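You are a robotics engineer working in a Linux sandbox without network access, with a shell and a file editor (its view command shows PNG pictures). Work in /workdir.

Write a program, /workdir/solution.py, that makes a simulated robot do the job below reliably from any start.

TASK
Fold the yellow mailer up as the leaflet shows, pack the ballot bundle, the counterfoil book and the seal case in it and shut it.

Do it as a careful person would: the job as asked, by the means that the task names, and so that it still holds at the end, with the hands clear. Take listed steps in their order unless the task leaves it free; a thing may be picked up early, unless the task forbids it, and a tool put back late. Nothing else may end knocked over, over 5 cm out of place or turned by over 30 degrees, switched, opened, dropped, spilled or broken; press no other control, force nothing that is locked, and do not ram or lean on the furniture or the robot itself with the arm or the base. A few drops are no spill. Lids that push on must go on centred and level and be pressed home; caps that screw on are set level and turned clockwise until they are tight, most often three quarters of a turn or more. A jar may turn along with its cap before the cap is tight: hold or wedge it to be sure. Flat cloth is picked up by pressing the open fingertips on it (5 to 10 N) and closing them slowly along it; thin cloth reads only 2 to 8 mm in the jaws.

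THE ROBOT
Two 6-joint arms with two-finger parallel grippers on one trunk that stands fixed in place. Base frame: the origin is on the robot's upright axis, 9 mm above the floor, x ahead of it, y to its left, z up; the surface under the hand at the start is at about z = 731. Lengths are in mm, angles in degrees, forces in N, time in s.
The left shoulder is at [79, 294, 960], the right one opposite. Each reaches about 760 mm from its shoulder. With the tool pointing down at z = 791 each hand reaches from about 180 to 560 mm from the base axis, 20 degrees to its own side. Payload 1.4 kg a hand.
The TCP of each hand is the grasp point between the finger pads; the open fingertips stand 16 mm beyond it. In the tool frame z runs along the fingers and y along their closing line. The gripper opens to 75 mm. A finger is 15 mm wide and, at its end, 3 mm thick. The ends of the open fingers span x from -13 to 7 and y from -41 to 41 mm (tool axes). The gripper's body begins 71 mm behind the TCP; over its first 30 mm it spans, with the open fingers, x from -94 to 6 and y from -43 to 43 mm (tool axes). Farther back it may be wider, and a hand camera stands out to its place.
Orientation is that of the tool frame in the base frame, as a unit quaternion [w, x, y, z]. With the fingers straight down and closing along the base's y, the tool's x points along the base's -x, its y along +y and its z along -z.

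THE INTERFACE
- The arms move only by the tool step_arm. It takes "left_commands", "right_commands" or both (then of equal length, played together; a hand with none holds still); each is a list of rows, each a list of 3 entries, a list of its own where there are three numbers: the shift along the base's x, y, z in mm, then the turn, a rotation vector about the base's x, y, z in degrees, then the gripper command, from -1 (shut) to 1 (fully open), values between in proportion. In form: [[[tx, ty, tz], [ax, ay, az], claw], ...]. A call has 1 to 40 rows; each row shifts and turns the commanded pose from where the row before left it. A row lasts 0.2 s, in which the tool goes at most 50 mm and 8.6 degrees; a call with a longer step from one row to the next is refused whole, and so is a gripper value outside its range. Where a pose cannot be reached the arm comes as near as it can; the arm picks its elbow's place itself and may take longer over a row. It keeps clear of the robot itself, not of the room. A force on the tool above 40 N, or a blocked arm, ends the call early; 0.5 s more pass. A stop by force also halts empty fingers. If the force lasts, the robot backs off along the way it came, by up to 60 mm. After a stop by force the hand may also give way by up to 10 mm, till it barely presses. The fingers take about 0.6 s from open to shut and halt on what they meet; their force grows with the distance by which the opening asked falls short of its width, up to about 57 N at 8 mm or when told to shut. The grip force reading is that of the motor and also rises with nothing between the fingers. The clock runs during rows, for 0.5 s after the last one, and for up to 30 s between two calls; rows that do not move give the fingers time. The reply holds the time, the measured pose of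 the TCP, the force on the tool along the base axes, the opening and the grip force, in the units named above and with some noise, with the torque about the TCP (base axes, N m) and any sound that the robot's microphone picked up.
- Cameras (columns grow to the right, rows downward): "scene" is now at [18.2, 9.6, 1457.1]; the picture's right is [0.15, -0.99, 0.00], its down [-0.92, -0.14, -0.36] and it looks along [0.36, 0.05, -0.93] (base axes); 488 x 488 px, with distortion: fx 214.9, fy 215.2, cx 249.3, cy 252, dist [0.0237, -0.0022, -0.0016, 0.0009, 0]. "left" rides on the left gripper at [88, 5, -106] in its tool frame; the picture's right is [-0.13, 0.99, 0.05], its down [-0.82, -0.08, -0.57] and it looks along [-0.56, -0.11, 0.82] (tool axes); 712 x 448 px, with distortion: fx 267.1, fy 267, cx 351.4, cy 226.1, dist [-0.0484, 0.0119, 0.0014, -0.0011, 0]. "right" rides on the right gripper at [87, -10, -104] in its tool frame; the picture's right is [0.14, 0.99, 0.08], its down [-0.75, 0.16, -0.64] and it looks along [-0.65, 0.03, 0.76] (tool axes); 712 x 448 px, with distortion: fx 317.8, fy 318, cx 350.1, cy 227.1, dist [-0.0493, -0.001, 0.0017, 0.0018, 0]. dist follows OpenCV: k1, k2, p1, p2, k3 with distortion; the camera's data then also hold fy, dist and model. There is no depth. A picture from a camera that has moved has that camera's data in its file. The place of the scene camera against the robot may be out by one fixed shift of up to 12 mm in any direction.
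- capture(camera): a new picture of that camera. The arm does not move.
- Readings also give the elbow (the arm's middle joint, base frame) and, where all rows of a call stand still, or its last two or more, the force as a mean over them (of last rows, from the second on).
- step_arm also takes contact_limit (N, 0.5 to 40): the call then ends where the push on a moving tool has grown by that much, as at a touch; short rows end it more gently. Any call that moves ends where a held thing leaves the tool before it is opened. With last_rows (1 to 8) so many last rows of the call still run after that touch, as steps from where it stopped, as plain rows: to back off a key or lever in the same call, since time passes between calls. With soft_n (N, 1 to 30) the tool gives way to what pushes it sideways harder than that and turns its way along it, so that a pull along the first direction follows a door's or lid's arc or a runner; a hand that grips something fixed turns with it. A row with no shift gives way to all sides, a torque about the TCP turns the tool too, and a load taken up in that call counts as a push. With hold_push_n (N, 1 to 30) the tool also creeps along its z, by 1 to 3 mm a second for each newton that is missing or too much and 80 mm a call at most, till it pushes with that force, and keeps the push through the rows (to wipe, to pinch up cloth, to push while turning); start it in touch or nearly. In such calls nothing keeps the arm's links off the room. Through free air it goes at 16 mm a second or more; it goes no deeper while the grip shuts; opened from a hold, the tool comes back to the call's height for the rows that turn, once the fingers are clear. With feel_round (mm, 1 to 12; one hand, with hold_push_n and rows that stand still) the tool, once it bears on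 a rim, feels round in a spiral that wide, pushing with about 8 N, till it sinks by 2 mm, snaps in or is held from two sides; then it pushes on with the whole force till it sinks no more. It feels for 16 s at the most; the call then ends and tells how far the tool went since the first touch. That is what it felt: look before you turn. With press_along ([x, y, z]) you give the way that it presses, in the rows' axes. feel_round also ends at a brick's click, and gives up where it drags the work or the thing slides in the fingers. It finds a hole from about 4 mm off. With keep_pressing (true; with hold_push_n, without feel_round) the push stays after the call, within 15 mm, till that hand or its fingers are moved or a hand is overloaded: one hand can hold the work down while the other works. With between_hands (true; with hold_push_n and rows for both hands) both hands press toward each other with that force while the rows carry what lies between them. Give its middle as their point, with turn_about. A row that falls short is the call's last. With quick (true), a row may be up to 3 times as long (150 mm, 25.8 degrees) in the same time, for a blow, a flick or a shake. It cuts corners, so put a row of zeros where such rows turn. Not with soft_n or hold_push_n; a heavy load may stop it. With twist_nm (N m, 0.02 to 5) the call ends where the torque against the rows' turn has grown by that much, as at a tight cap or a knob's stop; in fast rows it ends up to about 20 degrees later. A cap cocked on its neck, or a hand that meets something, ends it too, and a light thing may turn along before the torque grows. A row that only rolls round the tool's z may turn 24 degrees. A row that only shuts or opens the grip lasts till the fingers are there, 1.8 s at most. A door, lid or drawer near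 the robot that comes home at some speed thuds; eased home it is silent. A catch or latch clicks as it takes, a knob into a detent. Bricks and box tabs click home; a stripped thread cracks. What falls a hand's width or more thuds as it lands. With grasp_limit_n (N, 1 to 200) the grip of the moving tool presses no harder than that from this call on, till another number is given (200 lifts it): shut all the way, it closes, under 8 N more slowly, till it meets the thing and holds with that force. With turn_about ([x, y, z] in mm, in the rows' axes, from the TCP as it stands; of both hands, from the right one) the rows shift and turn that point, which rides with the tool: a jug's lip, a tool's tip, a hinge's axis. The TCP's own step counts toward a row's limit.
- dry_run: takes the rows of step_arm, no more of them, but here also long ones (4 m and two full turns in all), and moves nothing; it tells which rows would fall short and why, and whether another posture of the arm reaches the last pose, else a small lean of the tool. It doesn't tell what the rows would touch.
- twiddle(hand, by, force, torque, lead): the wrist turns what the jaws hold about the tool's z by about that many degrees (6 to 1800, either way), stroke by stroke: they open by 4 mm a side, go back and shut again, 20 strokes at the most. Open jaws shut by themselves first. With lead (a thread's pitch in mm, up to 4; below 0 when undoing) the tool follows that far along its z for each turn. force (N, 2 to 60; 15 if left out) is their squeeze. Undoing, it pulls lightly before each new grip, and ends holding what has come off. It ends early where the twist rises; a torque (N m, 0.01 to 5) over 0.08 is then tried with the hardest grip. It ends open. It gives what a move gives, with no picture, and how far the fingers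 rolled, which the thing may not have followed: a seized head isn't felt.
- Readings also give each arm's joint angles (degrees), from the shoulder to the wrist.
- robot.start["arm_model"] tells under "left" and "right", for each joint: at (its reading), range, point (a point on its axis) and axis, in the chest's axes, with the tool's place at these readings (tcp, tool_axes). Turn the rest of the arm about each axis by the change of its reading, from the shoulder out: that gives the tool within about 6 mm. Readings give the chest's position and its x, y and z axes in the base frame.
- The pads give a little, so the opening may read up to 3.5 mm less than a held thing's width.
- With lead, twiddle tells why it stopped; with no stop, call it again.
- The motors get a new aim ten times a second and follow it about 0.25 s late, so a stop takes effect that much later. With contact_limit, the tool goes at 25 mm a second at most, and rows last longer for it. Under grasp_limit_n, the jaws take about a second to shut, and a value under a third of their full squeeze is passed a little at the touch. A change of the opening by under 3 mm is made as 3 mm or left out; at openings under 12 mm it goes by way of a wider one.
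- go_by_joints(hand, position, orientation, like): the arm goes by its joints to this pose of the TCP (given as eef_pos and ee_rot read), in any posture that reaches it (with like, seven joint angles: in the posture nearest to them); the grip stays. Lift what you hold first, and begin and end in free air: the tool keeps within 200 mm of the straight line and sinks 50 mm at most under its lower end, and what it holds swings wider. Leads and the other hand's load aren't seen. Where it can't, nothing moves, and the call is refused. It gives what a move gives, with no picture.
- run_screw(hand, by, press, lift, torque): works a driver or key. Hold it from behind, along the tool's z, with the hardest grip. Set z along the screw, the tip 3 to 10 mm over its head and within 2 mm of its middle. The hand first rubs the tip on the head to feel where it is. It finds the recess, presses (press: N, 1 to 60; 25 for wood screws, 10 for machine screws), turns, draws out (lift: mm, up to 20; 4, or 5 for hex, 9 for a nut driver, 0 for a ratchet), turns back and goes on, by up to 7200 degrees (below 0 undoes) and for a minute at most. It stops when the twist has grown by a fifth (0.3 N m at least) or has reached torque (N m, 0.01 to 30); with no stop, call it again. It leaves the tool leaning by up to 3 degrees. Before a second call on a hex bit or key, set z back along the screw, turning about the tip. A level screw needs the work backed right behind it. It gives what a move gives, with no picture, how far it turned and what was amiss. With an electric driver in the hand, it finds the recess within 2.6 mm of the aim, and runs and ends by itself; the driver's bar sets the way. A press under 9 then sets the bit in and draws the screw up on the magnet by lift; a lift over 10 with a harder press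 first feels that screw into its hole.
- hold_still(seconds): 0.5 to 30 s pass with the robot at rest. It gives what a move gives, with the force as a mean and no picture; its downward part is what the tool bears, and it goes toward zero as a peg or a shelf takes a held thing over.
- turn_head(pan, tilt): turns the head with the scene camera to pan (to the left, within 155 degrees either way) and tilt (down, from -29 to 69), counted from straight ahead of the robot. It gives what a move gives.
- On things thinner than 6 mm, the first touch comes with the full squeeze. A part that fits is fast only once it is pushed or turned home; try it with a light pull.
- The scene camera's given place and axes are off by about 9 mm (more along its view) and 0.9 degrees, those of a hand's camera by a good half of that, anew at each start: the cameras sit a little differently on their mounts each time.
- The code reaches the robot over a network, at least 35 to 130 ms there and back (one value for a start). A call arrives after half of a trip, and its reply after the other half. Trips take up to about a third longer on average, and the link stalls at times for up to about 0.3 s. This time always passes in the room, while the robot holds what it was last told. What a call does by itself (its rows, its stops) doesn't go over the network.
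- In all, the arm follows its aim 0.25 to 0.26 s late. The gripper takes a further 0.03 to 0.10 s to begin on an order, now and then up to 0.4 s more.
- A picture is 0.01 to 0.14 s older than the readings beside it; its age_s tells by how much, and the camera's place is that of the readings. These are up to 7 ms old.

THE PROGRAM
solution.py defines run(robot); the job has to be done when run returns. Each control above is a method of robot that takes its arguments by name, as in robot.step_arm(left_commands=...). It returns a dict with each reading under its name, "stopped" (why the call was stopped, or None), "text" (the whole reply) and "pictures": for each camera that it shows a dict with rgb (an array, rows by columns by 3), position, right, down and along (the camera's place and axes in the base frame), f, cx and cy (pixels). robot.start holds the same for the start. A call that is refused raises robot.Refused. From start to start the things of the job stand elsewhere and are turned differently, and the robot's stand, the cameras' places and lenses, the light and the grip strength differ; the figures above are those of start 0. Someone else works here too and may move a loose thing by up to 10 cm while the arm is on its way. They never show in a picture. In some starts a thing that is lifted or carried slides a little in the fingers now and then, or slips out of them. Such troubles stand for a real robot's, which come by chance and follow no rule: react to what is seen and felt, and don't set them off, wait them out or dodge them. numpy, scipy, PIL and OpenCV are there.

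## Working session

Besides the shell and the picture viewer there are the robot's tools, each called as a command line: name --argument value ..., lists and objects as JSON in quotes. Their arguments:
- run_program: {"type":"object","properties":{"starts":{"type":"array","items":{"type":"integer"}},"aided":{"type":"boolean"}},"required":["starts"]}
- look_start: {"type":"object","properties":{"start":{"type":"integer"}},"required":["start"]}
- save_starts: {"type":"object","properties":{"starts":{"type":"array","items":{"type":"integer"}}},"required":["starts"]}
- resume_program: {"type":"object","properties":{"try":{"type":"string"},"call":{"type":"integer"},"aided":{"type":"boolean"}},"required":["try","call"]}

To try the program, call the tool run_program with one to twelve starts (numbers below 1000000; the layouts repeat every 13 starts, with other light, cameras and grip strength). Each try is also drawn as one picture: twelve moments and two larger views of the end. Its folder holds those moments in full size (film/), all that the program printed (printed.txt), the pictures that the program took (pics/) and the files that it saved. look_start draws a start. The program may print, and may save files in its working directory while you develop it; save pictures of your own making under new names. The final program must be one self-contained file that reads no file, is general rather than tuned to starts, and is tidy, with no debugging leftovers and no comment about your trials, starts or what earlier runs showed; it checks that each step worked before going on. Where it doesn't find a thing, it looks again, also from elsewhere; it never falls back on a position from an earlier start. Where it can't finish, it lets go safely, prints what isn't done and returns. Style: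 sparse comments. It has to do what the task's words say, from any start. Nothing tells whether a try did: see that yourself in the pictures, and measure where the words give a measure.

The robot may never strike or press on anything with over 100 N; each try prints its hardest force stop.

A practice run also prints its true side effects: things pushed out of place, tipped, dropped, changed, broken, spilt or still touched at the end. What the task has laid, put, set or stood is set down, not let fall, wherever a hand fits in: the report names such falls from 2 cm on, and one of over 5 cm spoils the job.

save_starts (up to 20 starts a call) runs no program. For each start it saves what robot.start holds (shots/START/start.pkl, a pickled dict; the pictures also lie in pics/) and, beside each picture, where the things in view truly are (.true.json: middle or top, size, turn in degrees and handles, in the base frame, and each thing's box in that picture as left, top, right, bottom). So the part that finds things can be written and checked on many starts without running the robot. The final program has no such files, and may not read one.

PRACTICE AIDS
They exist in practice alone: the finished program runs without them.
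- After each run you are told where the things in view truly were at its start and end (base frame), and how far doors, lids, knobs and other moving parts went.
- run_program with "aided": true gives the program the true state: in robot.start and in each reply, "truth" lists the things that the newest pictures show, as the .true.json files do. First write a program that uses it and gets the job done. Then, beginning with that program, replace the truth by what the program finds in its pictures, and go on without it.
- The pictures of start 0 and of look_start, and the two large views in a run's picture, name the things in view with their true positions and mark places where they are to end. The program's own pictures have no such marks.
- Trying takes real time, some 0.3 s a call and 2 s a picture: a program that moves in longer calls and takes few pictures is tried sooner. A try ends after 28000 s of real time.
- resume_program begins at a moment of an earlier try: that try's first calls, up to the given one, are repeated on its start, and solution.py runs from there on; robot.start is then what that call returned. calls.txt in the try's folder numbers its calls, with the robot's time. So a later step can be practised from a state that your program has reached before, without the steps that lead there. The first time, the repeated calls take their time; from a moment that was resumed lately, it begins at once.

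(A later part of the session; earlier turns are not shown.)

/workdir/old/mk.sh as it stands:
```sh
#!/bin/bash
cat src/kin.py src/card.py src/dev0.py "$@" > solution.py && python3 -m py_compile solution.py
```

```bash
cd /workdir && ls . src exp old tmp | head -200 && cat mk.sh && cat src/kin.py src/card.py
```

```text
.:
__pycache__
crop.py
exp
fake.py
last.sh
lid.sh
mk.sh
old
pics
runs
sheet.py
shots
solution.py
src
start0
tmp

exp:
c1.py
e1.py
e2.py
e3.py
e4.py
e5.py
e6.py
e7.py
e8.py
e9.py
f1.py
f2.py
f3.py
f4.py
f5.py
f6.py
f7.py
h1.py
p0.py
p1.py

old:
cam.py
card.py
dev0.py
fake.py
kin.py
mk.sh

src:
arms.py
cam.py
card.py
dev.py
dev0.py
eyes.py
kin.py

tmp:
D.pkl
D2.pkl
D3.pkl
PP.pkl
a.png
all.png
clear.py
col.py
coll.py
coll2.py
fit0.py
fit1.py
fit2.py
fit3.py
fitlib.py
fr.py
g1.py
hand.py
kin0.py
kp.py
mean.pkl
o1.py
o2.py
o3.py
opt.py
rect.py
summ.py
summ2.py
t1.py
t2.py
t3.py
t4.py
t5.py
t6.py
t7.py
t8.py
t9.py
top.py
viz.py
who.py
#!/bin/bash
cat src/kin.py src/card.py src/cam.py src/eyes.py src/arms.py "$@" > solution.py && python3 -m py_compile solution.py
"""Folds the yellow mailer, packs the three election items into it and shuts it."""
import re

import cv2
import numpy as np
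from scipy import ndimage
from scipy.spatial.transform import Rotation

SIDE = {"left": 1, "right": -1}
DOWN = np.diag([-1.0, 1.0, -1.0])
LIMITS = np.array([[-148, 173], [-88, 118], [2, 175], [-88, 88], [2, 178], [-118, 118]], float)
Q_REF = np.array([0, 0, 90, 90, 90, 0.0])
JOINT_AT = np.array([[60, 300, 919], [80, 300, 960], [80, 300, 1224],
                     [325, 300, 1284], [325, 300, 1210], [325, 300, 1210]], float)
JOINT_AXIS = np.array([[0, 0, -1], [0, 1, 0], [0, 1, 0], [0, 1, 0], [1, 0, 0], [0, 0, 1]], float)
TCP_REF = np.array([281, 300, 1043.7])
TRUNK_EDGE = np.array([163, 0, 850.0])


def vec(*a):
    return np.array(a, float)


def norm(v):
    return np.linalg.norm(v, axis=-1)


def unit(v):
    return np.asarray(v, float) / np.maximum(norm(v), 1e-9)[..., None]


def dot(a, b):
    return np.sum(a * b, -1)


def lookup(x, *rows):
    """Interpolates in a table whose first column is x."""
    rows = np.array(rows, float)
    return [np.interp(x, rows[:, 0], column) for column in rows.T[1:]]


def rot(v):
    return cv2.Rodrigues(np.radians(np.asarray(v, float)))[0]


def rotvec(R):
    return Rotation.from_matrix(R).as_rotvec(degrees=True)


def rx(a):
    return rot([a, 0, 0])


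def ry(a):
    return rot([0, a, 0])


def rz(a):
    return rot([0, 0, a])


def sin(a):
    return np.sin(np.radians(a))


def cos(a):
    return np.cos(np.radians(a))


def atan(y, x):
    return np.degrees(np.arctan2(y, x))


def wrap(a):
    return (a + 180) % 360 - 180


def pose(p=(0, 0, 0), R=None):
    T = np.eye(4)
    T[:3, 3] = p
    if R is not None:
        T[:3, :3] = R
    return T


def heading(T):
    return atan(T[1, 0], T[0, 0])


def inv(T):
    return pose(-T[:3, :3].T @ T[:3, 3], T[:3, :3].T)


def apply(T, pts):
    return np.asarray(pts, float) @ T[:3, :3].T + T[:3, 3]


def about(point, turn):
    R = rot(turn)
    return pose(np.asarray(point, float) - R @ point, R)


def mirrored(T, side=-1):
    M = np.diag([1.0, side, 1.0, 1.0])
    return M @ T @ M


def blend(A, B, s):
    return pose(A[:3, 3] + s * (B[:3, 3] - A[:3, 3]), rot(s * rotvec(B[:3, :3] @ A[:3, :3].T)) @ A[:3, :3])


def twist(A, B):
    """The small move from pose A to pose B, as a shift and a turn about the origin."""
    D = B @ inv(A)
    return np.r_[D[:3, 3], D[2, 1], D[0, 2], D[1, 0]]


def reading(reply, hand):
    w, x, y, z = reply[hand + "_ee_rot"]
    return pose(reply[hand + "_eef_pos"], Rotation.from_quat([x, y, z, w]).as_matrix())


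def links(q):
    frames, T = [], np.eye(4)
    for at, axis, a in zip(JOINT_AT, JOINT_AXIS, q - Q_REF):
        T = T @ about(at, axis * a)
        frames.append(T)
    return frames


def forward(q, side):
    return mirrored(links(q)[-1] @ pose(TCP_REF, DOWN), side)


def inverse(T, side):
    """Joint angles for a tool pose, and how many degrees they keep from their ends."""
    T = mirrored(T, side)
    w = apply(T, [-44, 0, -166.3]) - [60, 300, 960]
    turn = atan(w[1], w[0])
    M = rz(-turn) @ T[:3, :3] @ DOWN
    pitch, swing, roll = atan(M[0, 2], M[2, 2]), atan(-M[1, 2], np.hypot(M[1, 0], M[1, 1])), atan(M[1, 0], M[1, 1])
    r, z = np.hypot(w[0], w[1]) - 20 + 74 * sin(pitch), w[2] + 74 * cos(pitch)
    fore, span = np.hypot(245, 60), np.hypot(r, z)
    bend = np.degrees(np.arccos(np.clip((span ** 2 - 264 ** 2 - fore ** 2) / (2 * 264 * fore), -1, 1)))
    q2 = atan(r, z) - atan(fore * sin(bend), 264 + fore * cos(bend))
    q3 = bend + atan(60, 245)
    q = vec(-turn, q2, q3, pitch + 180 - q2 - q3, 90 + swing, roll)
    return q, min(np.min(q - LIMITS[:, 0]), np.min(LIMITS[:, 1] - q), 264 + fore - span)


def jacobian(q, side, point):
    """Millimetres that a point of the hand goes for each radian of each joint."""
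    flip = vec(1, side, 1)
    return np.array([np.cross(T[:3, :3] @ axis, point * flip - apply(T, at)) * flip
                     for T, at, axis in zip(links(q), JOINT_AT, JOINT_AXIS)]).T


def bulk(q, side, opening):
    """Balls (centre, radius) that fill the gripper, and those that fill the rest of the arm."""
    gripper = [(x, y, -85, 33) for x in (-20, -70) for y in (-25, 25)]
    for z, out, radius, xs in ((12, 2, 6, (0,)), (3, 4, 7, (1, -9)), (-7, 6, 9, (0, -14)), (-19, 8, 11, (-2, -16, -30)),
                               (-35, 11, 15, (-4, -26, -48)), (-56, 14, 22, (-8, -44, -80))):
        gripper += [(x, s * (opening / 2 + out), z, radius) for x in xs for s in (1, -1)]
    wrist = [(-44, 0, z, 38) for z in range(-240, -100, 30)] + [(-90, 0, -166, 42), (95, 0, -118, 30)]
    balls = np.array(gripper + wrist + [(x, 0, -117, 15) for x in (10, 30, 50, 70)], float)
    balls[:, :3] = apply(forward(q, side), balls[:, :3])
    joints = [apply(T, at) * [1, side, 1] for T, at in zip(links(q), JOINT_AT)]
    arm = [(*p, 68) for a, b in zip(joints[1:3], joints[2:4]) for p in np.linspace(a, b, 7)]
    return balls[:len(gripper)], np.vstack([balls[len(gripper):], arm])


def blank():
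    """The mailer's panels: parent, point and axis of the crease, and outline when flat.

    The box frame lies in the middle of the bottom, with x toward the lid and y to the left."""
    def whole(half):
        return half + [(u, -v) for u, v in half[::-1]]

    panels = {"bottom": (None, None, None, whole([(-66.5, 108.3), (66.5, 108.3)]))}
    for name, parent, u, half in (
            ("front", "bottom", -66.5, [(-128.6, 3), (-132, 8), (-139.1, 10.5), (-139.1, 105), (-66.5, 105)]),
            ("back", "bottom", 66.5, [(66.5, 105), (139.3, 105)]),
            ("lid", "back", 139.3, [(139.3, 96.7), (268.7, 96.7)]),
            ("tuck", "lid", 268.7, [(268.7, 92.5), (318, 92), (330, 85), (335.4, 73)])):
        panels[name] = (parent, vec(u, 0, 0), vec(0, -np.sign(u), 0), whole(half))
    ear = [(69.5, 105), (71, 167), (121.3, 167), (134.7, 142), (137.2, 105)]
    for hand, side in SIDE.items():
        for name, parent, outline in (
                ("front ear", "front", [(-u, v) for u, v in ear[::-1]]),
                ("back ear", "back", ear),
                ("outer", "bottom", [(-67.9, 108.3), (-67.9, 181.3), (67.9, 181.3), (67.9, 108.3)]),
                ("top", hand + " outer", [(-65, 181.3), (-63.8, 188.2), (63.8, 188.2), (65, 181.3)]),
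                ("inner", hand + " top", [(-63.8, 188.2), (-60.8, 258.7), (60.8, 258.7), (63.8, 188.2)]),
                ("wing", "lid", [(142, 96.7), (145.2, 113), (154.8, 128), (167.5, 140.5), (181.3, 151),
                                 (196.5, 160.7), (239.7, 160.7), (262.3, 96.7)])):
            panels[f"{hand} {name}"] = (parent, vec(0, side * outline[0][1], 0), vec(side, 0, 0),
                                        [(u, side * v) for u, v in outline[::side]])
    return {k: (p, at, axis, np.c_[outline, np.zeros(len(outline))]) for k, (p, at, axis, outline) in panels.items()}


PANELS = blank()
NAMES = list(PANELS)
CREASES = NAMES[1:]


def hangs_on(name, crease):
    return name == crease or (name is not None and hangs_on(PANELS[name][0], crease))


def panel_map():
    """The flat blank as a picture of panel numbers, one pixel to the millimetre."""
    cells = np.full((700, 700), 255, np.uint8)
    for number, (*_, outline) in enumerate(PANELS.values()):
        cv2.fillPoly(cells, [np.round(outline[:, :2] + 350).astype(np.int32)], number)
    return cells


def rim_points():
    """Rows of panel number, place, outward direction and whether the point lies on a crease."""
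    rows = []
    for number, (*_, outline) in enumerate(PANELS.values()):
        turning = np.sign(cv2.contourArea(outline[:, :2].astype(np.float32), True))
        for a, b in zip(outline, np.roll(outline, -1, 0)):
            out, count = turning * unit(np.cross(b - a, [0, 0, 1])), int(norm(b - a) / 5)
            for k in range(count if count > 1 else 0):
                p = a + (b - a) * (k + 0.5) / count
                crease = any(NAMES[number] in (name, parent) and norm(np.cross(p - at, axis)) < 0.1
                             for name, (parent, at, axis, _) in PANELS.items() if parent)
                if not (abs(p[1]) > 258 and 18 < abs(p[0]) < 50):
                    rows.append((number, *p, *out, crease))
    return np.array(rows)


CARRIES = np.array([[hangs_on(name, crease) for name in NAMES] for crease in CREASES])
PANEL_MAP = panel_map()
RIM = rim_points()


def folded(frame, angles):
    """Where each panel is, as the move that takes it there from the flat blank."""
    places = {"bottom": frame}
    for name, (parent, at, axis, _) in PANELS.items():
        if parent:
            places[name] = places[parent] @ about(at, axis * angles[name])
    return np.array(list(places.values()))


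def cast(places, eye, rays):
    """How far along each ray each panel is met."""
    back = np.linalg.inv(places)
    start, way = back[:, :3, :3] @ eye + back[:, :3, 3], rays @ back[:, :3, :3].transpose(0, 2, 1)
    far = -start[:, 2:] / (way[..., 2] + 1e-9)
    cell = np.clip(start[:, None, :2] + far[..., None] * way[..., :2] + 350.5, 0, 699).astype(int)
    hit = (PANEL_MAP[cell[..., 1], cell[..., 0]] == np.arange(len(places))[:, None]) & (far > 0)
    return np.where(hit, far, np.inf)
```

```bash
cd /workdir && cat src/cam.py src/eyes.py src/arms.py src/dev.py
```

```text
def yellowness(rgb):
    return (rgb[..., 1] - rgb[..., 2]) / (rgb[..., 1] + rgb[..., 2] + 20)


class View:
    """A picture with its lens, its place and the parts of the robot that stand in it."""

    def __init__(self, camera, picture, reply):
        self.camera = camera
        self.rgb = cv2.GaussianBlur(np.asarray(picture["rgb"], np.float32), (0, 0), 0.7)
        self.f = vec(picture["f"], picture.get("fy", picture["f"]))
        self.centre = vec(picture["cx"], picture["cy"])
        self.dist = np.array(picture.get("dist", np.zeros(5)), float)
        u, _, vt = np.linalg.svd(np.array([picture["right"], picture["down"], picture["along"]], float).T)
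        self.mount = pose(picture["position"], u @ vt)
        self.joints = {hand: inverse(reading(reply, hand), side)[0] for hand, side in SIDE.items()}
        self.opening = {hand: reply[hand + "_opening"] for hand in SIDE}
        self.play = np.zeros(6)
        if camera in SIDE:
            self.mount = inv(reading(reply, camera)) @ self.mount

    def on_mount(self, errors):
        return pose(errors[6:9]) @ self.mount @ pose(R=rot(errors[9:]))

    def placed(self, errors):
        """The camera's pose, given six joint offsets and the shift and turn of its mount."""
        if self.camera not in SIDE:
            return self.on_mount(errors)
        return forward(self.joints[self.camera] + errors[:6] + self.play, SIDE[self.camera]) @ self.on_mount(errors)

    def settle(self, errors):
        self.T = self.placed(errors[self.camera])
        self.eye = self.T[:3, 3]
        parts = []
        for hand, side in SIDE.items():
            own = hand == self.camera
            gripper, arm = bulk(self.joints[hand] + errors[hand][:6] + own * self.play, side, self.opening[hand])
            parts += [gripper] if own else [gripper, arm]
        self.balls = np.vstack(parts)

    def project(self, points, T=None):
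        p = apply(inv(self.T if T is None else T), points)
        z = np.maximum(p[..., 2], 1.0)
        x, y = p[..., 0] / z, p[..., 1] / z
        r = np.minimum(x * x + y * y, 3.5)
        k1, k2, p1, p2, k3 = self.dist
        return np.stack([x * k + 2 * p1 * x * y + p2 * (r + 2 * x * x),
                         y * k + p1 * (r + 2 * y * y) + 2 * p2 * x * y], -1) * self.f + self.centre

    def sample(self, pixels):
        return cv2.remap(self.rgb, pixels.astype(np.float32), None, cv2.INTER_LINEAR, borderMode=cv2.BORDER_REPLICATE)

    def sees(self, points):
        """Which points are in the picture and not behind the robot."""
        pixels, centres, radii = self.project(points), self.balls[:, :3] - self.eye, self.balls[:, 3] + 3
        along = unit(points - self.eye) @ centres.T
        hidden = (dot(centres, centres) - along ** 2 < radii ** 2) & (along > 0)
        hidden &= along - radii < norm(points - self.eye)[..., None]
        past_trunk = np.cross(points - self.eye, TRUNK_EDGE - self.eye)[..., 1] > 0
        return ((pixels > 3) & (pixels < vec(*self.rgb.shape[1::-1]) - 4)).all(-1) & ~hidden.any(-1) & (
            past_trunk | (self.eye[0] > TRUNK_EDGE[0]))


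class Edges:
    """The edges of the mailer that a view should show, and how strongly it shows an edge beside each."""

    def __init__(self, view, places, reach, panels=None):
        rim = RIM if panels is None else RIM[panels[RIM[:, 0].astype(int)]]
        panel, crease = rim[:, 0].astype(int), rim[:, 7] > 0
        R, each = places[panel, :3, :3], np.arange(len(rim))
        point, out, face = dot(R, rim[:, None, 1:4]) + places[panel, :3, 3], dot(R, rim[:, None, 4:7]), R[..., 2]
        normal = unit(np.cross(np.cross(out, face), point - view.eye))
        normal *= np.where(dot(normal, out) < 0, -1, 1)[:, None]
        within = cast(places, view.eye, point - 1.5 * out - view.eye)
        within[panel, each] = np.inf
        point += normal * 1.5 * np.where(crease, 1, abs(dot(normal, face)))[:, None]
        pixel = view.project(point)
        step = view.project(point + normal) - pixel
        scale = np.maximum(norm(step), 1e-3)
        beyond = cast(places, view.eye, point + normal * (2 + 1.5 / scale)[:, None] - view.eye)
        free, gap = np.isinf(beyond.min(0)), (beyond.min(0) - 1) * norm(point - view.eye)
        behind = places[beyond.argmin(0)]
        level = (abs(dot(behind[:, :3, 2], face)) > 0.97) & (abs(dot(behind[:, :3, 2], point - behind[:, :3, 3])) < 4)
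        keep = (within.min(0) > 0.998) & (free | ~level & (crease | (gap > -3))) & view.sees(point)
        self.panel, self.point, self.normal, self.free, self.scale = (a[keep] for a in (panel, point, normal, free, scale))
        self.length = np.minimum(norm(np.cross(np.cross(out, face), unit(point - view.eye)))[keep] * self.scale * 2, 1)
        self.offset = self.strength = np.zeros(0)
        if keep.any():
            self.search(view, pixel[keep], unit(step[keep]), np.clip(reach * self.scale, 1.5, 50))

    def search(self, view, pixel, way, reach):
        offsets = np.arange(-np.ceil(reach.max()) - 2.5, np.ceil(reach.max()) + 2.6, 0.5)
        rgb = view.sample(pixel[:, None] + way[:, None] * offsets[:, None])
        inner, outer, offsets, each = rgb[:, :-8], rgb[:, 8:], offsets[4:-4], np.arange(len(pixel))
        contrast = norm(rgb[:, 2:-6] - rgb[:, 6:-2]) / (np.maximum(norm(inner), norm(outer)) + 20)
        drop = yellowness(inner) - yellowness(outer) * np.minimum((norm(outer) + 20) / (norm(inner) + 20), 1)
        gate = np.where(self.free[:, None], drop - 0.02, yellowness(outer) - 0.17)
        gate = np.clip(np.minimum(gate, yellowness(inner) - 0.2) / 0.06, 0, 1)
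        strength = gate * contrast / (contrast + np.where(self.free, 0.08, 0.06)[:, None])
        peak = (contrast[:, 1:-1] >= contrast[:, :-2]) & (contrast[:, 1:-1] >= contrast[:, 2:])
        near = np.exp(-0.5 * (offsets[1:-1] / reach[:, None]) ** 2) * (abs(offsets[1:-1]) <= reach[:, None])
        merit = strength[:, 1:-1] * near * peak
        k = merit.argmax(1) + 1
        a, b, c = (contrast[each, k + i] for i in (-1, 0, 1))
        self.offset = (offsets[k] + np.clip(0.25 * (a - c) / np.minimum(a - 2 * b + c, -1e-6), -0.5, 0.5)) / self.scale
        self.strength = merit.max(1)


CAMERAS = ("left", "right", "scene")
PLAY = vec(0.15, 0.2, 0.2, 0.3, 0.3, 0.3)
CELL = 4.0
GRID = np.stack(np.meshgrid(np.arange(40, 1000, CELL), np.arange(-760, 761, CELL), indexing="ij"), -1)


def cell_of(points):
    return np.round((np.asarray(points)[..., :2] - GRID[0, 0]) / CELL).astype(np.int32)


def cover(polygons):
    """The cells of the table's grid that lie under these polygons."""
    cells = np.zeros(GRID.shape[:2], np.uint8)
    for polygon in polygons:
        cv2.fillPoly(cells, [np.ascontiguousarray(cell_of(polygon)[:, ::-1])], 1)
    return cells > 0


def shadow(frame, angles, eye=vec(0, 0, 1e6)):
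    """The cells of the table that the mailer hides from an eye."""
    corners = [apply(T, panel[3]) for T, panel in zip(folded(frame, angles), PANELS.values())]
    return cover([eye + (c - eye) * (frame[2, 3] - eye[2]) / (c[:, 2:] - eye[2]) for c in corners])


class Tracker:
    """Fits the mailer's pose and folds to pictures, and with them the errors of arms and cameras."""

    def __init__(self, table):
        self.errors = {camera: np.zeros(12) for camera in CAMERAS}
        self.frame = pose([400, 0, table + 1.5])
        self.fold = dict.fromkeys(CREASES, 0.0)
        hand = np.repeat([1.0, 2.0, 4.5, 0.4], 3)
        self.known = np.diag(1 / np.r_[hand, hand, np.repeat([1, 1, 11, 0.7], 3), 15] ** 2)

    def nudge(self, views, step):
        for i, camera in enumerate(CAMERAS):
            self.errors[camera] = self.errors[camera] + step[12 * i:12 * i + 12]
        self.frame = pose(self.frame[:3, 3] + step[[37, 38, 36]], rz(heading(self.frame) + step[39]))
        self.fold = {name: self.fold[name] + change for name, change in zip(CREASES, step[40:])}
        for i, view in enumerate(views):
            view.play = view.play + step[56 + 6 * i:62 + 6 * i]
            view.settle(self.errors)

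    def fit(self, views, reaches, loose=(), learn=False):
        """Least squares over 36 camera errors, the height, place and heading, 16 creases and each view's play."""
        slack = [30 if name in loose else 3 if abs(self.fold[name]) > 6 else 0.7 for name in CREASES]
        prior = np.diag(1 / np.r_[np.full(37, 1e-3), 50, 50, 20, slack, np.tile(PLAY, len(views))] ** 2)
        if learn:
            prior[:37, :37] = self.known
        moved = np.concatenate([np.zeros(56)] + [view.play for view in views])
        for reach in reaches:
            normal, right = prior.copy(), -prior @ moved
            places = folded(self.frame, self.fold)
            axes = [(self.frame[:3, 3], vec(0, 0, 1))]
            axes += [(apply(T, at), T[:3, :3] @ axis) for T, (_, at, axis, _) in list(zip(places, PANELS.values()))[1:]]
            turns = np.radians([np.r_[np.cross(at, axis), axis] for at, axis in axes]).T
            for i, view in enumerate(views):
                edges, first = Edges(view, places, reach), 12 * CAMERAS.index(view.camera)
                lever = np.c_[edges.normal, np.cross(edges.point, edges.normal)]
                shifts = [twist(view.T, view.placed(self.errors[view.camera] + e)) for e in np.eye(12) * 1e-3]
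                J = np.zeros((len(lever), len(prior)))
                J[:, first:first + 12] = -1e3 * lever @ np.transpose(shifts)
                J[:, 56 + 6 * i:62 + 6 * i] = J[:, first:first + 6]
                J[:, [37, 38, 36]] = edges.normal
                J[:, 39:56] = lever @ turns
                J[:, 40:56] *= CARRIES[:, edges.panel].T
                noise = np.sqrt(0.6 + (0.3 / edges.scale) ** 2 + (reach / 8) ** 2)
                weight = edges.length * edges.strength ** 2 * np.where(edges.free, 1, 0.5 if reach < 9 else 0)
                weight /= (2.5 * noise) ** 2 + edges.offset ** 2
                normal += J.T @ (J * weight[:, None])
                right += J.T @ (weight * edges.offset)
            step = np.linalg.solve(normal, right)
            moved += step
            self.nudge(views, step)
        spread = np.linalg.inv(normal)
        self.doubt = dict(zip(CREASES, np.sqrt(np.diag(spread)[40:])))
        if learn:
            self.known = np.linalg.inv(spread[:37, :37])

    def agreement(self, view):
        """The share of the mailer's outline that the view shows where it should be."""
        edges = Edges(view, folded(self.frame, self.fold), 3)
        length = edges.length * edges.free
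        return (length @ (edges.strength > 0.3) + 2) / (length.sum() + 3)

    def support(self, views, crease, **angles):
        """How well the views bear out the edges of all that hangs on a crease."""
        places, total = folded(self.frame, {**self.fold, **angles}), 0.0
        for view in views:
            edges = Edges(view, places, 3, CARRIES[CREASES.index(crease)])
            total += edges.length @ (edges.strength - 0.3)
        return total

    def sweep(self, views, crease, low, high):
        self.fold[crease] = max(np.arange(low, high, 3.0), key=lambda a: self.support(views, crease, **{crease: a}))

    def search(self, view):
        """Finds the mailer anywhere on the table, folded as it was last seen."""
        points = np.dstack([GRID, np.full(GRID.shape[:2], self.frame[2, 3])])
        rgb = view.sample(view.project(points))
        yellow = np.clip(np.minimum(rgb[..., 0], rgb[..., 1]) - rgb[..., 2], 0, None)
        best = -np.inf
        for turn in range(-180, 180, 5):
            frame = pose([*np.clip(self.frame[:2, 3], [400, -300], [600, 300]), self.frame[2, 3]], rz(turn))
            shape = shadow(frame, self.fold, view.eye).astype(np.float32)
            shape -= cv2.GaussianBlur(shape, (0, 0), 6)
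            row, column = cell_of(frame[:3, 3]).tolist()
            match = cv2.filter2D(yellow, -1, shape / norm(shape.ravel()), anchor=(column, row),
                                 borderType=cv2.BORDER_CONSTANT)
            if match.max() > best:
                best, found = match.max(), pose(points.reshape(-1, 3)[match.argmax()], rz(turn))
        self.frame = found


OTHER = {"left": "right", "right": "left"}
TIP = vec(-1, 0, 15.5)
JOINT_LAG = vec(0.25, 0.9, 0.55, 0.3, 0.37, 0.35)
JOINT_STIFFNESS = vec(80, 80, 80, 10, 10, 10)


class Trouble(Exception):
    """A step cannot go on as planned."""


class Aim:
    """Pose of the point between the fingertips, the opening, and the force to put on what they touch."""

    def __init__(self, T, grip=0.0, force=(0, 0, 0)):
        self.T, self.tip, self.grip, self.force = T, T[:3, 3], grip, np.asarray(force, float)

    def within(self, frame):
        return Aim(frame @ self.T, self.grip, frame[:3, :3] @ self.force)

    def of(self, hand):
        return Aim(mirrored(self.T, SIDE[hand]), self.grip, self.force * [1, SIDE[hand], 1])

    def but(self, shift=(0, 0, 0), grip=None, force=(0, 0, 0)):
        return Aim(pose(shift) @ self.T, self.grip if grip is None else grip, force)

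    def toward(self, goal, s):
        return Aim(blend(self.T, goal.T, s), self.grip + s * (goal.grip - self.grip),
                   self.force + s * (goal.force - self.force))

    def joints(self, hand):
        return inverse(self.T @ pose(-TIP), SIDE[hand])


def aim(tip, tilt=0, lean=0, spin=0, grip=0.0, finger=0, force=(0, 0, 0)):
    """An aim for the left hand, tilted outward and leant toward the robot; finger puts one fingertip at tip."""
    R = rx(-tilt) @ ry(-lean) @ rz(spin) @ DOWN
    return Aim(pose(tip - R[:, 1] * finger * grip / 2, R), grip, force)


def pointing(tip, way, camera=(-1, 0, 0), force=(0, 0, 0)):
    z = unit(way)
    x = unit(camera - np.dot(camera, z) * z)
    return Aim(pose(tip, np.array([x, np.cross(z, x), z]).T), 0.0, force)


class Arms:
    """Leads the fingertips through aims, making up for the joints' offsets, lag and softness."""

    def __init__(self, robot, tracker):
        self.robot, self.tracker, self.reply, self.clicks = robot, tracker, robot.start, 0
        self.trend = {hand: np.zeros(6) for hand in SIDE}
        self.take_stock()

    def take_stock(self):
        self.command = {hand: reading(self.reply, hand) for hand in SIDE}
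        self.aim = {hand: Aim(self.at(hand), np.clip(self.opening(hand), 0, 75)) for hand in SIDE}

    def opening(self, hand):
        return self.reply[hand + "_opening"]

    def at(self, hand):
        q = inverse(reading(self.reply, hand), SIDE[hand])[0] + self.tracker.errors[hand][:6]
        return forward(q, SIDE[hand]) @ pose(TIP)

    def rows(self, paths, mm, deg, rest):
        steps = {hand: [self.aim[hand]] for hand in paths}
        for goals in zip(*paths.values()):
            legs = [(steps[hand], steps[hand][-1], goal) for hand, goal in zip(paths, goals)]
            count = max(max(norm(b.tip - a.tip) / mm, norm(rotvec(b.T[:3, :3] @ a.T[:3, :3].T)) / deg,
                            norm(b.force - a.force) / 2, abs(b.grip - a.grip) / 25, 1) for _, a, b in legs)
            for path, a, b in legs:
                path += [a.toward(b, s) for s in np.linspace(0, 1, int(np.ceil(count)) + 1)[1:]]
        return {hand: path + path[-1:] * rest for hand, path in steps.items()}

    def commands(self, hand, path):
        """The pose to command for each aim, and how far beyond the aim it lies."""
        poses = [self.command[hand]]
        strain = [norm(poses[0][:3, 3] - self.reply[hand + "_eef_pos"])]
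        joints = [step.joints(hand)[0] for step in path]
        for before, q, step in zip(joints, joints[1:], path[1:]):
            J = jacobian(q, SIDE[hand], step.tip)
            give = J.T @ step.force / 1000 / JOINT_STIFFNESS
            give /= max(1, norm(J @ give) / 80)
            self.trend[hand] = np.clip(self.trend[hand] + (q - before) / 0.25, -1, 1)
            lead = JOINT_LAG * self.trend[hand] + np.degrees(give)
            poses.append(forward(q - self.tracker.errors[hand][:6] + lead, SIDE[hand]))
            strain.append(norm(J @ give))
        return poses, strain

    def move(self, paths, mm=30, deg=6, rest=0, **options):
        steps = self.rows(paths, mm, deg, rest)
        total = max(map(len, steps.values())) - 1
        poses, strain = {hand: [self.command[hand]] * (total + 1) for hand in SIDE}, {}
        for hand in SIDE:
            if hand in paths:
                poses[hand], strain[hand] = self.commands(hand, steps[hand])
            else:
                steps[hand] = [self.aim[hand]] * (total + 1)
        moving, end = list(paths), 0
        for _ in range(total + 5):
            # The robot takes a quickly growing strain for a blocked arm, so it is built up over several calls.
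            begin, end = end, end + 1
            while end < min(begin + 40, total) and all(s[end + 1] < max(42, s[begin] + 20) for s in strain.values()):
                end += 1
            rows = {}
            for hand in moving:
                way = [self.command[hand]] + poses[hand][begin + 1:end + 1]
                rows[hand + "_commands"] = [
                    [(B[:3, 3] - A[:3, 3]).tolist(), rotvec(B[:3, :3] @ A[:3, :3].T).tolist(), step.grip / 37.5 - 1]
                    for A, B, step in zip(way, way[1:], steps[hand][begin + 1:])]
            self.reply = self.robot.step_arm(quick=True, **rows, **options)
            text, moving, options = self.reply["text"], list(paths), {}
            self.clicks += sum(line.count("click") for line in text.splitlines() if line.startswith("heard"))
            if self.reply["stopped"] or "out of reach" in text:
                self.take_stock()
                row = re.search(r"stopped in row (\d+).*left the tool", text)
                if not row:
                    raise Trouble(self.reply["stopped"] or "a pose is out of reach")
                moving, end = list(SIDE), begin + int(row[1]) - 1
                continue
            self.command = {hand: poses[hand][end] for hand in SIDE}
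            self.aim = {hand: steps[hand][end] for hand in SIDE}
            if end == total:
                return
        raise Trouble("the move keeps being stopped")


# ---- development only ----
import pickle, time, sys, glob, copy, traceback
np.set_printoptions(precision=1, suppress=True, linewidth=200)
_out = []
def say(*a): _out.append(" ".join(f'{x:.1f}' if isinstance(x, float) else str(x) for x in a))
TN={'front':'front wall','back':'back wall','lid':'lid','tuck':'tuck flap'}
for _h in SIDE: TN.update({f'{_h} {a}':f'{_h} {b}' for a,b in(('front ear','front ear'),('back ear','back ear'),('outer','outer wall'),('top','wall top'),('inner','inner wall'),('wing','lid wing'))})
def short(n): return n if n in('lid','tuck') else ''.join(w[0] for w in n.split())
class Spy:
    def __init__(s, robot):
        s.robot, s.start, s.Refused = robot, robot.start, robot.Refused
        s.log = []; s.last = robot.start; s.truth = {}; s.base = 0; s.note('start', {}, robot.start)
    def note(s, name, kw, r):
        if 'left_eef_pos' in r: s.last = {k: v for k, v in r.items() if k not in ('pictures', 'truth')}
        s.now = {t['name'].replace('yellow mailer ', ''): t for t in r.get('truth', [])}; s.truth.update(s.now)
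        s.log.append(dict(call=name, kw=kw, reply=r, last=s.last, n=s.base + len(s.log)))
        extra = [l for l in r['text'].split('\n') if l and not l.startswith(('t:', 'left_', 'right_', 'chest', 'head pan', 'left joints allow', 'right joints allow', 'stops so', 'taken'))]
        if extra and name != 'start': say('  >>', s.n, extra)
    @property
    def n(s): return s.base + len(s.log) - 1
    def __getattr__(s, name):
        def f(**kw):
            r = getattr(s.robot, name)(**kw); s.note(name, kw, r); return r
        return f
    def save(s):
        pickle.dump(s.log, open('log.pkl', 'wb')); open('out.txt', 'w').write('\n'.join(_out) + '\n')
```

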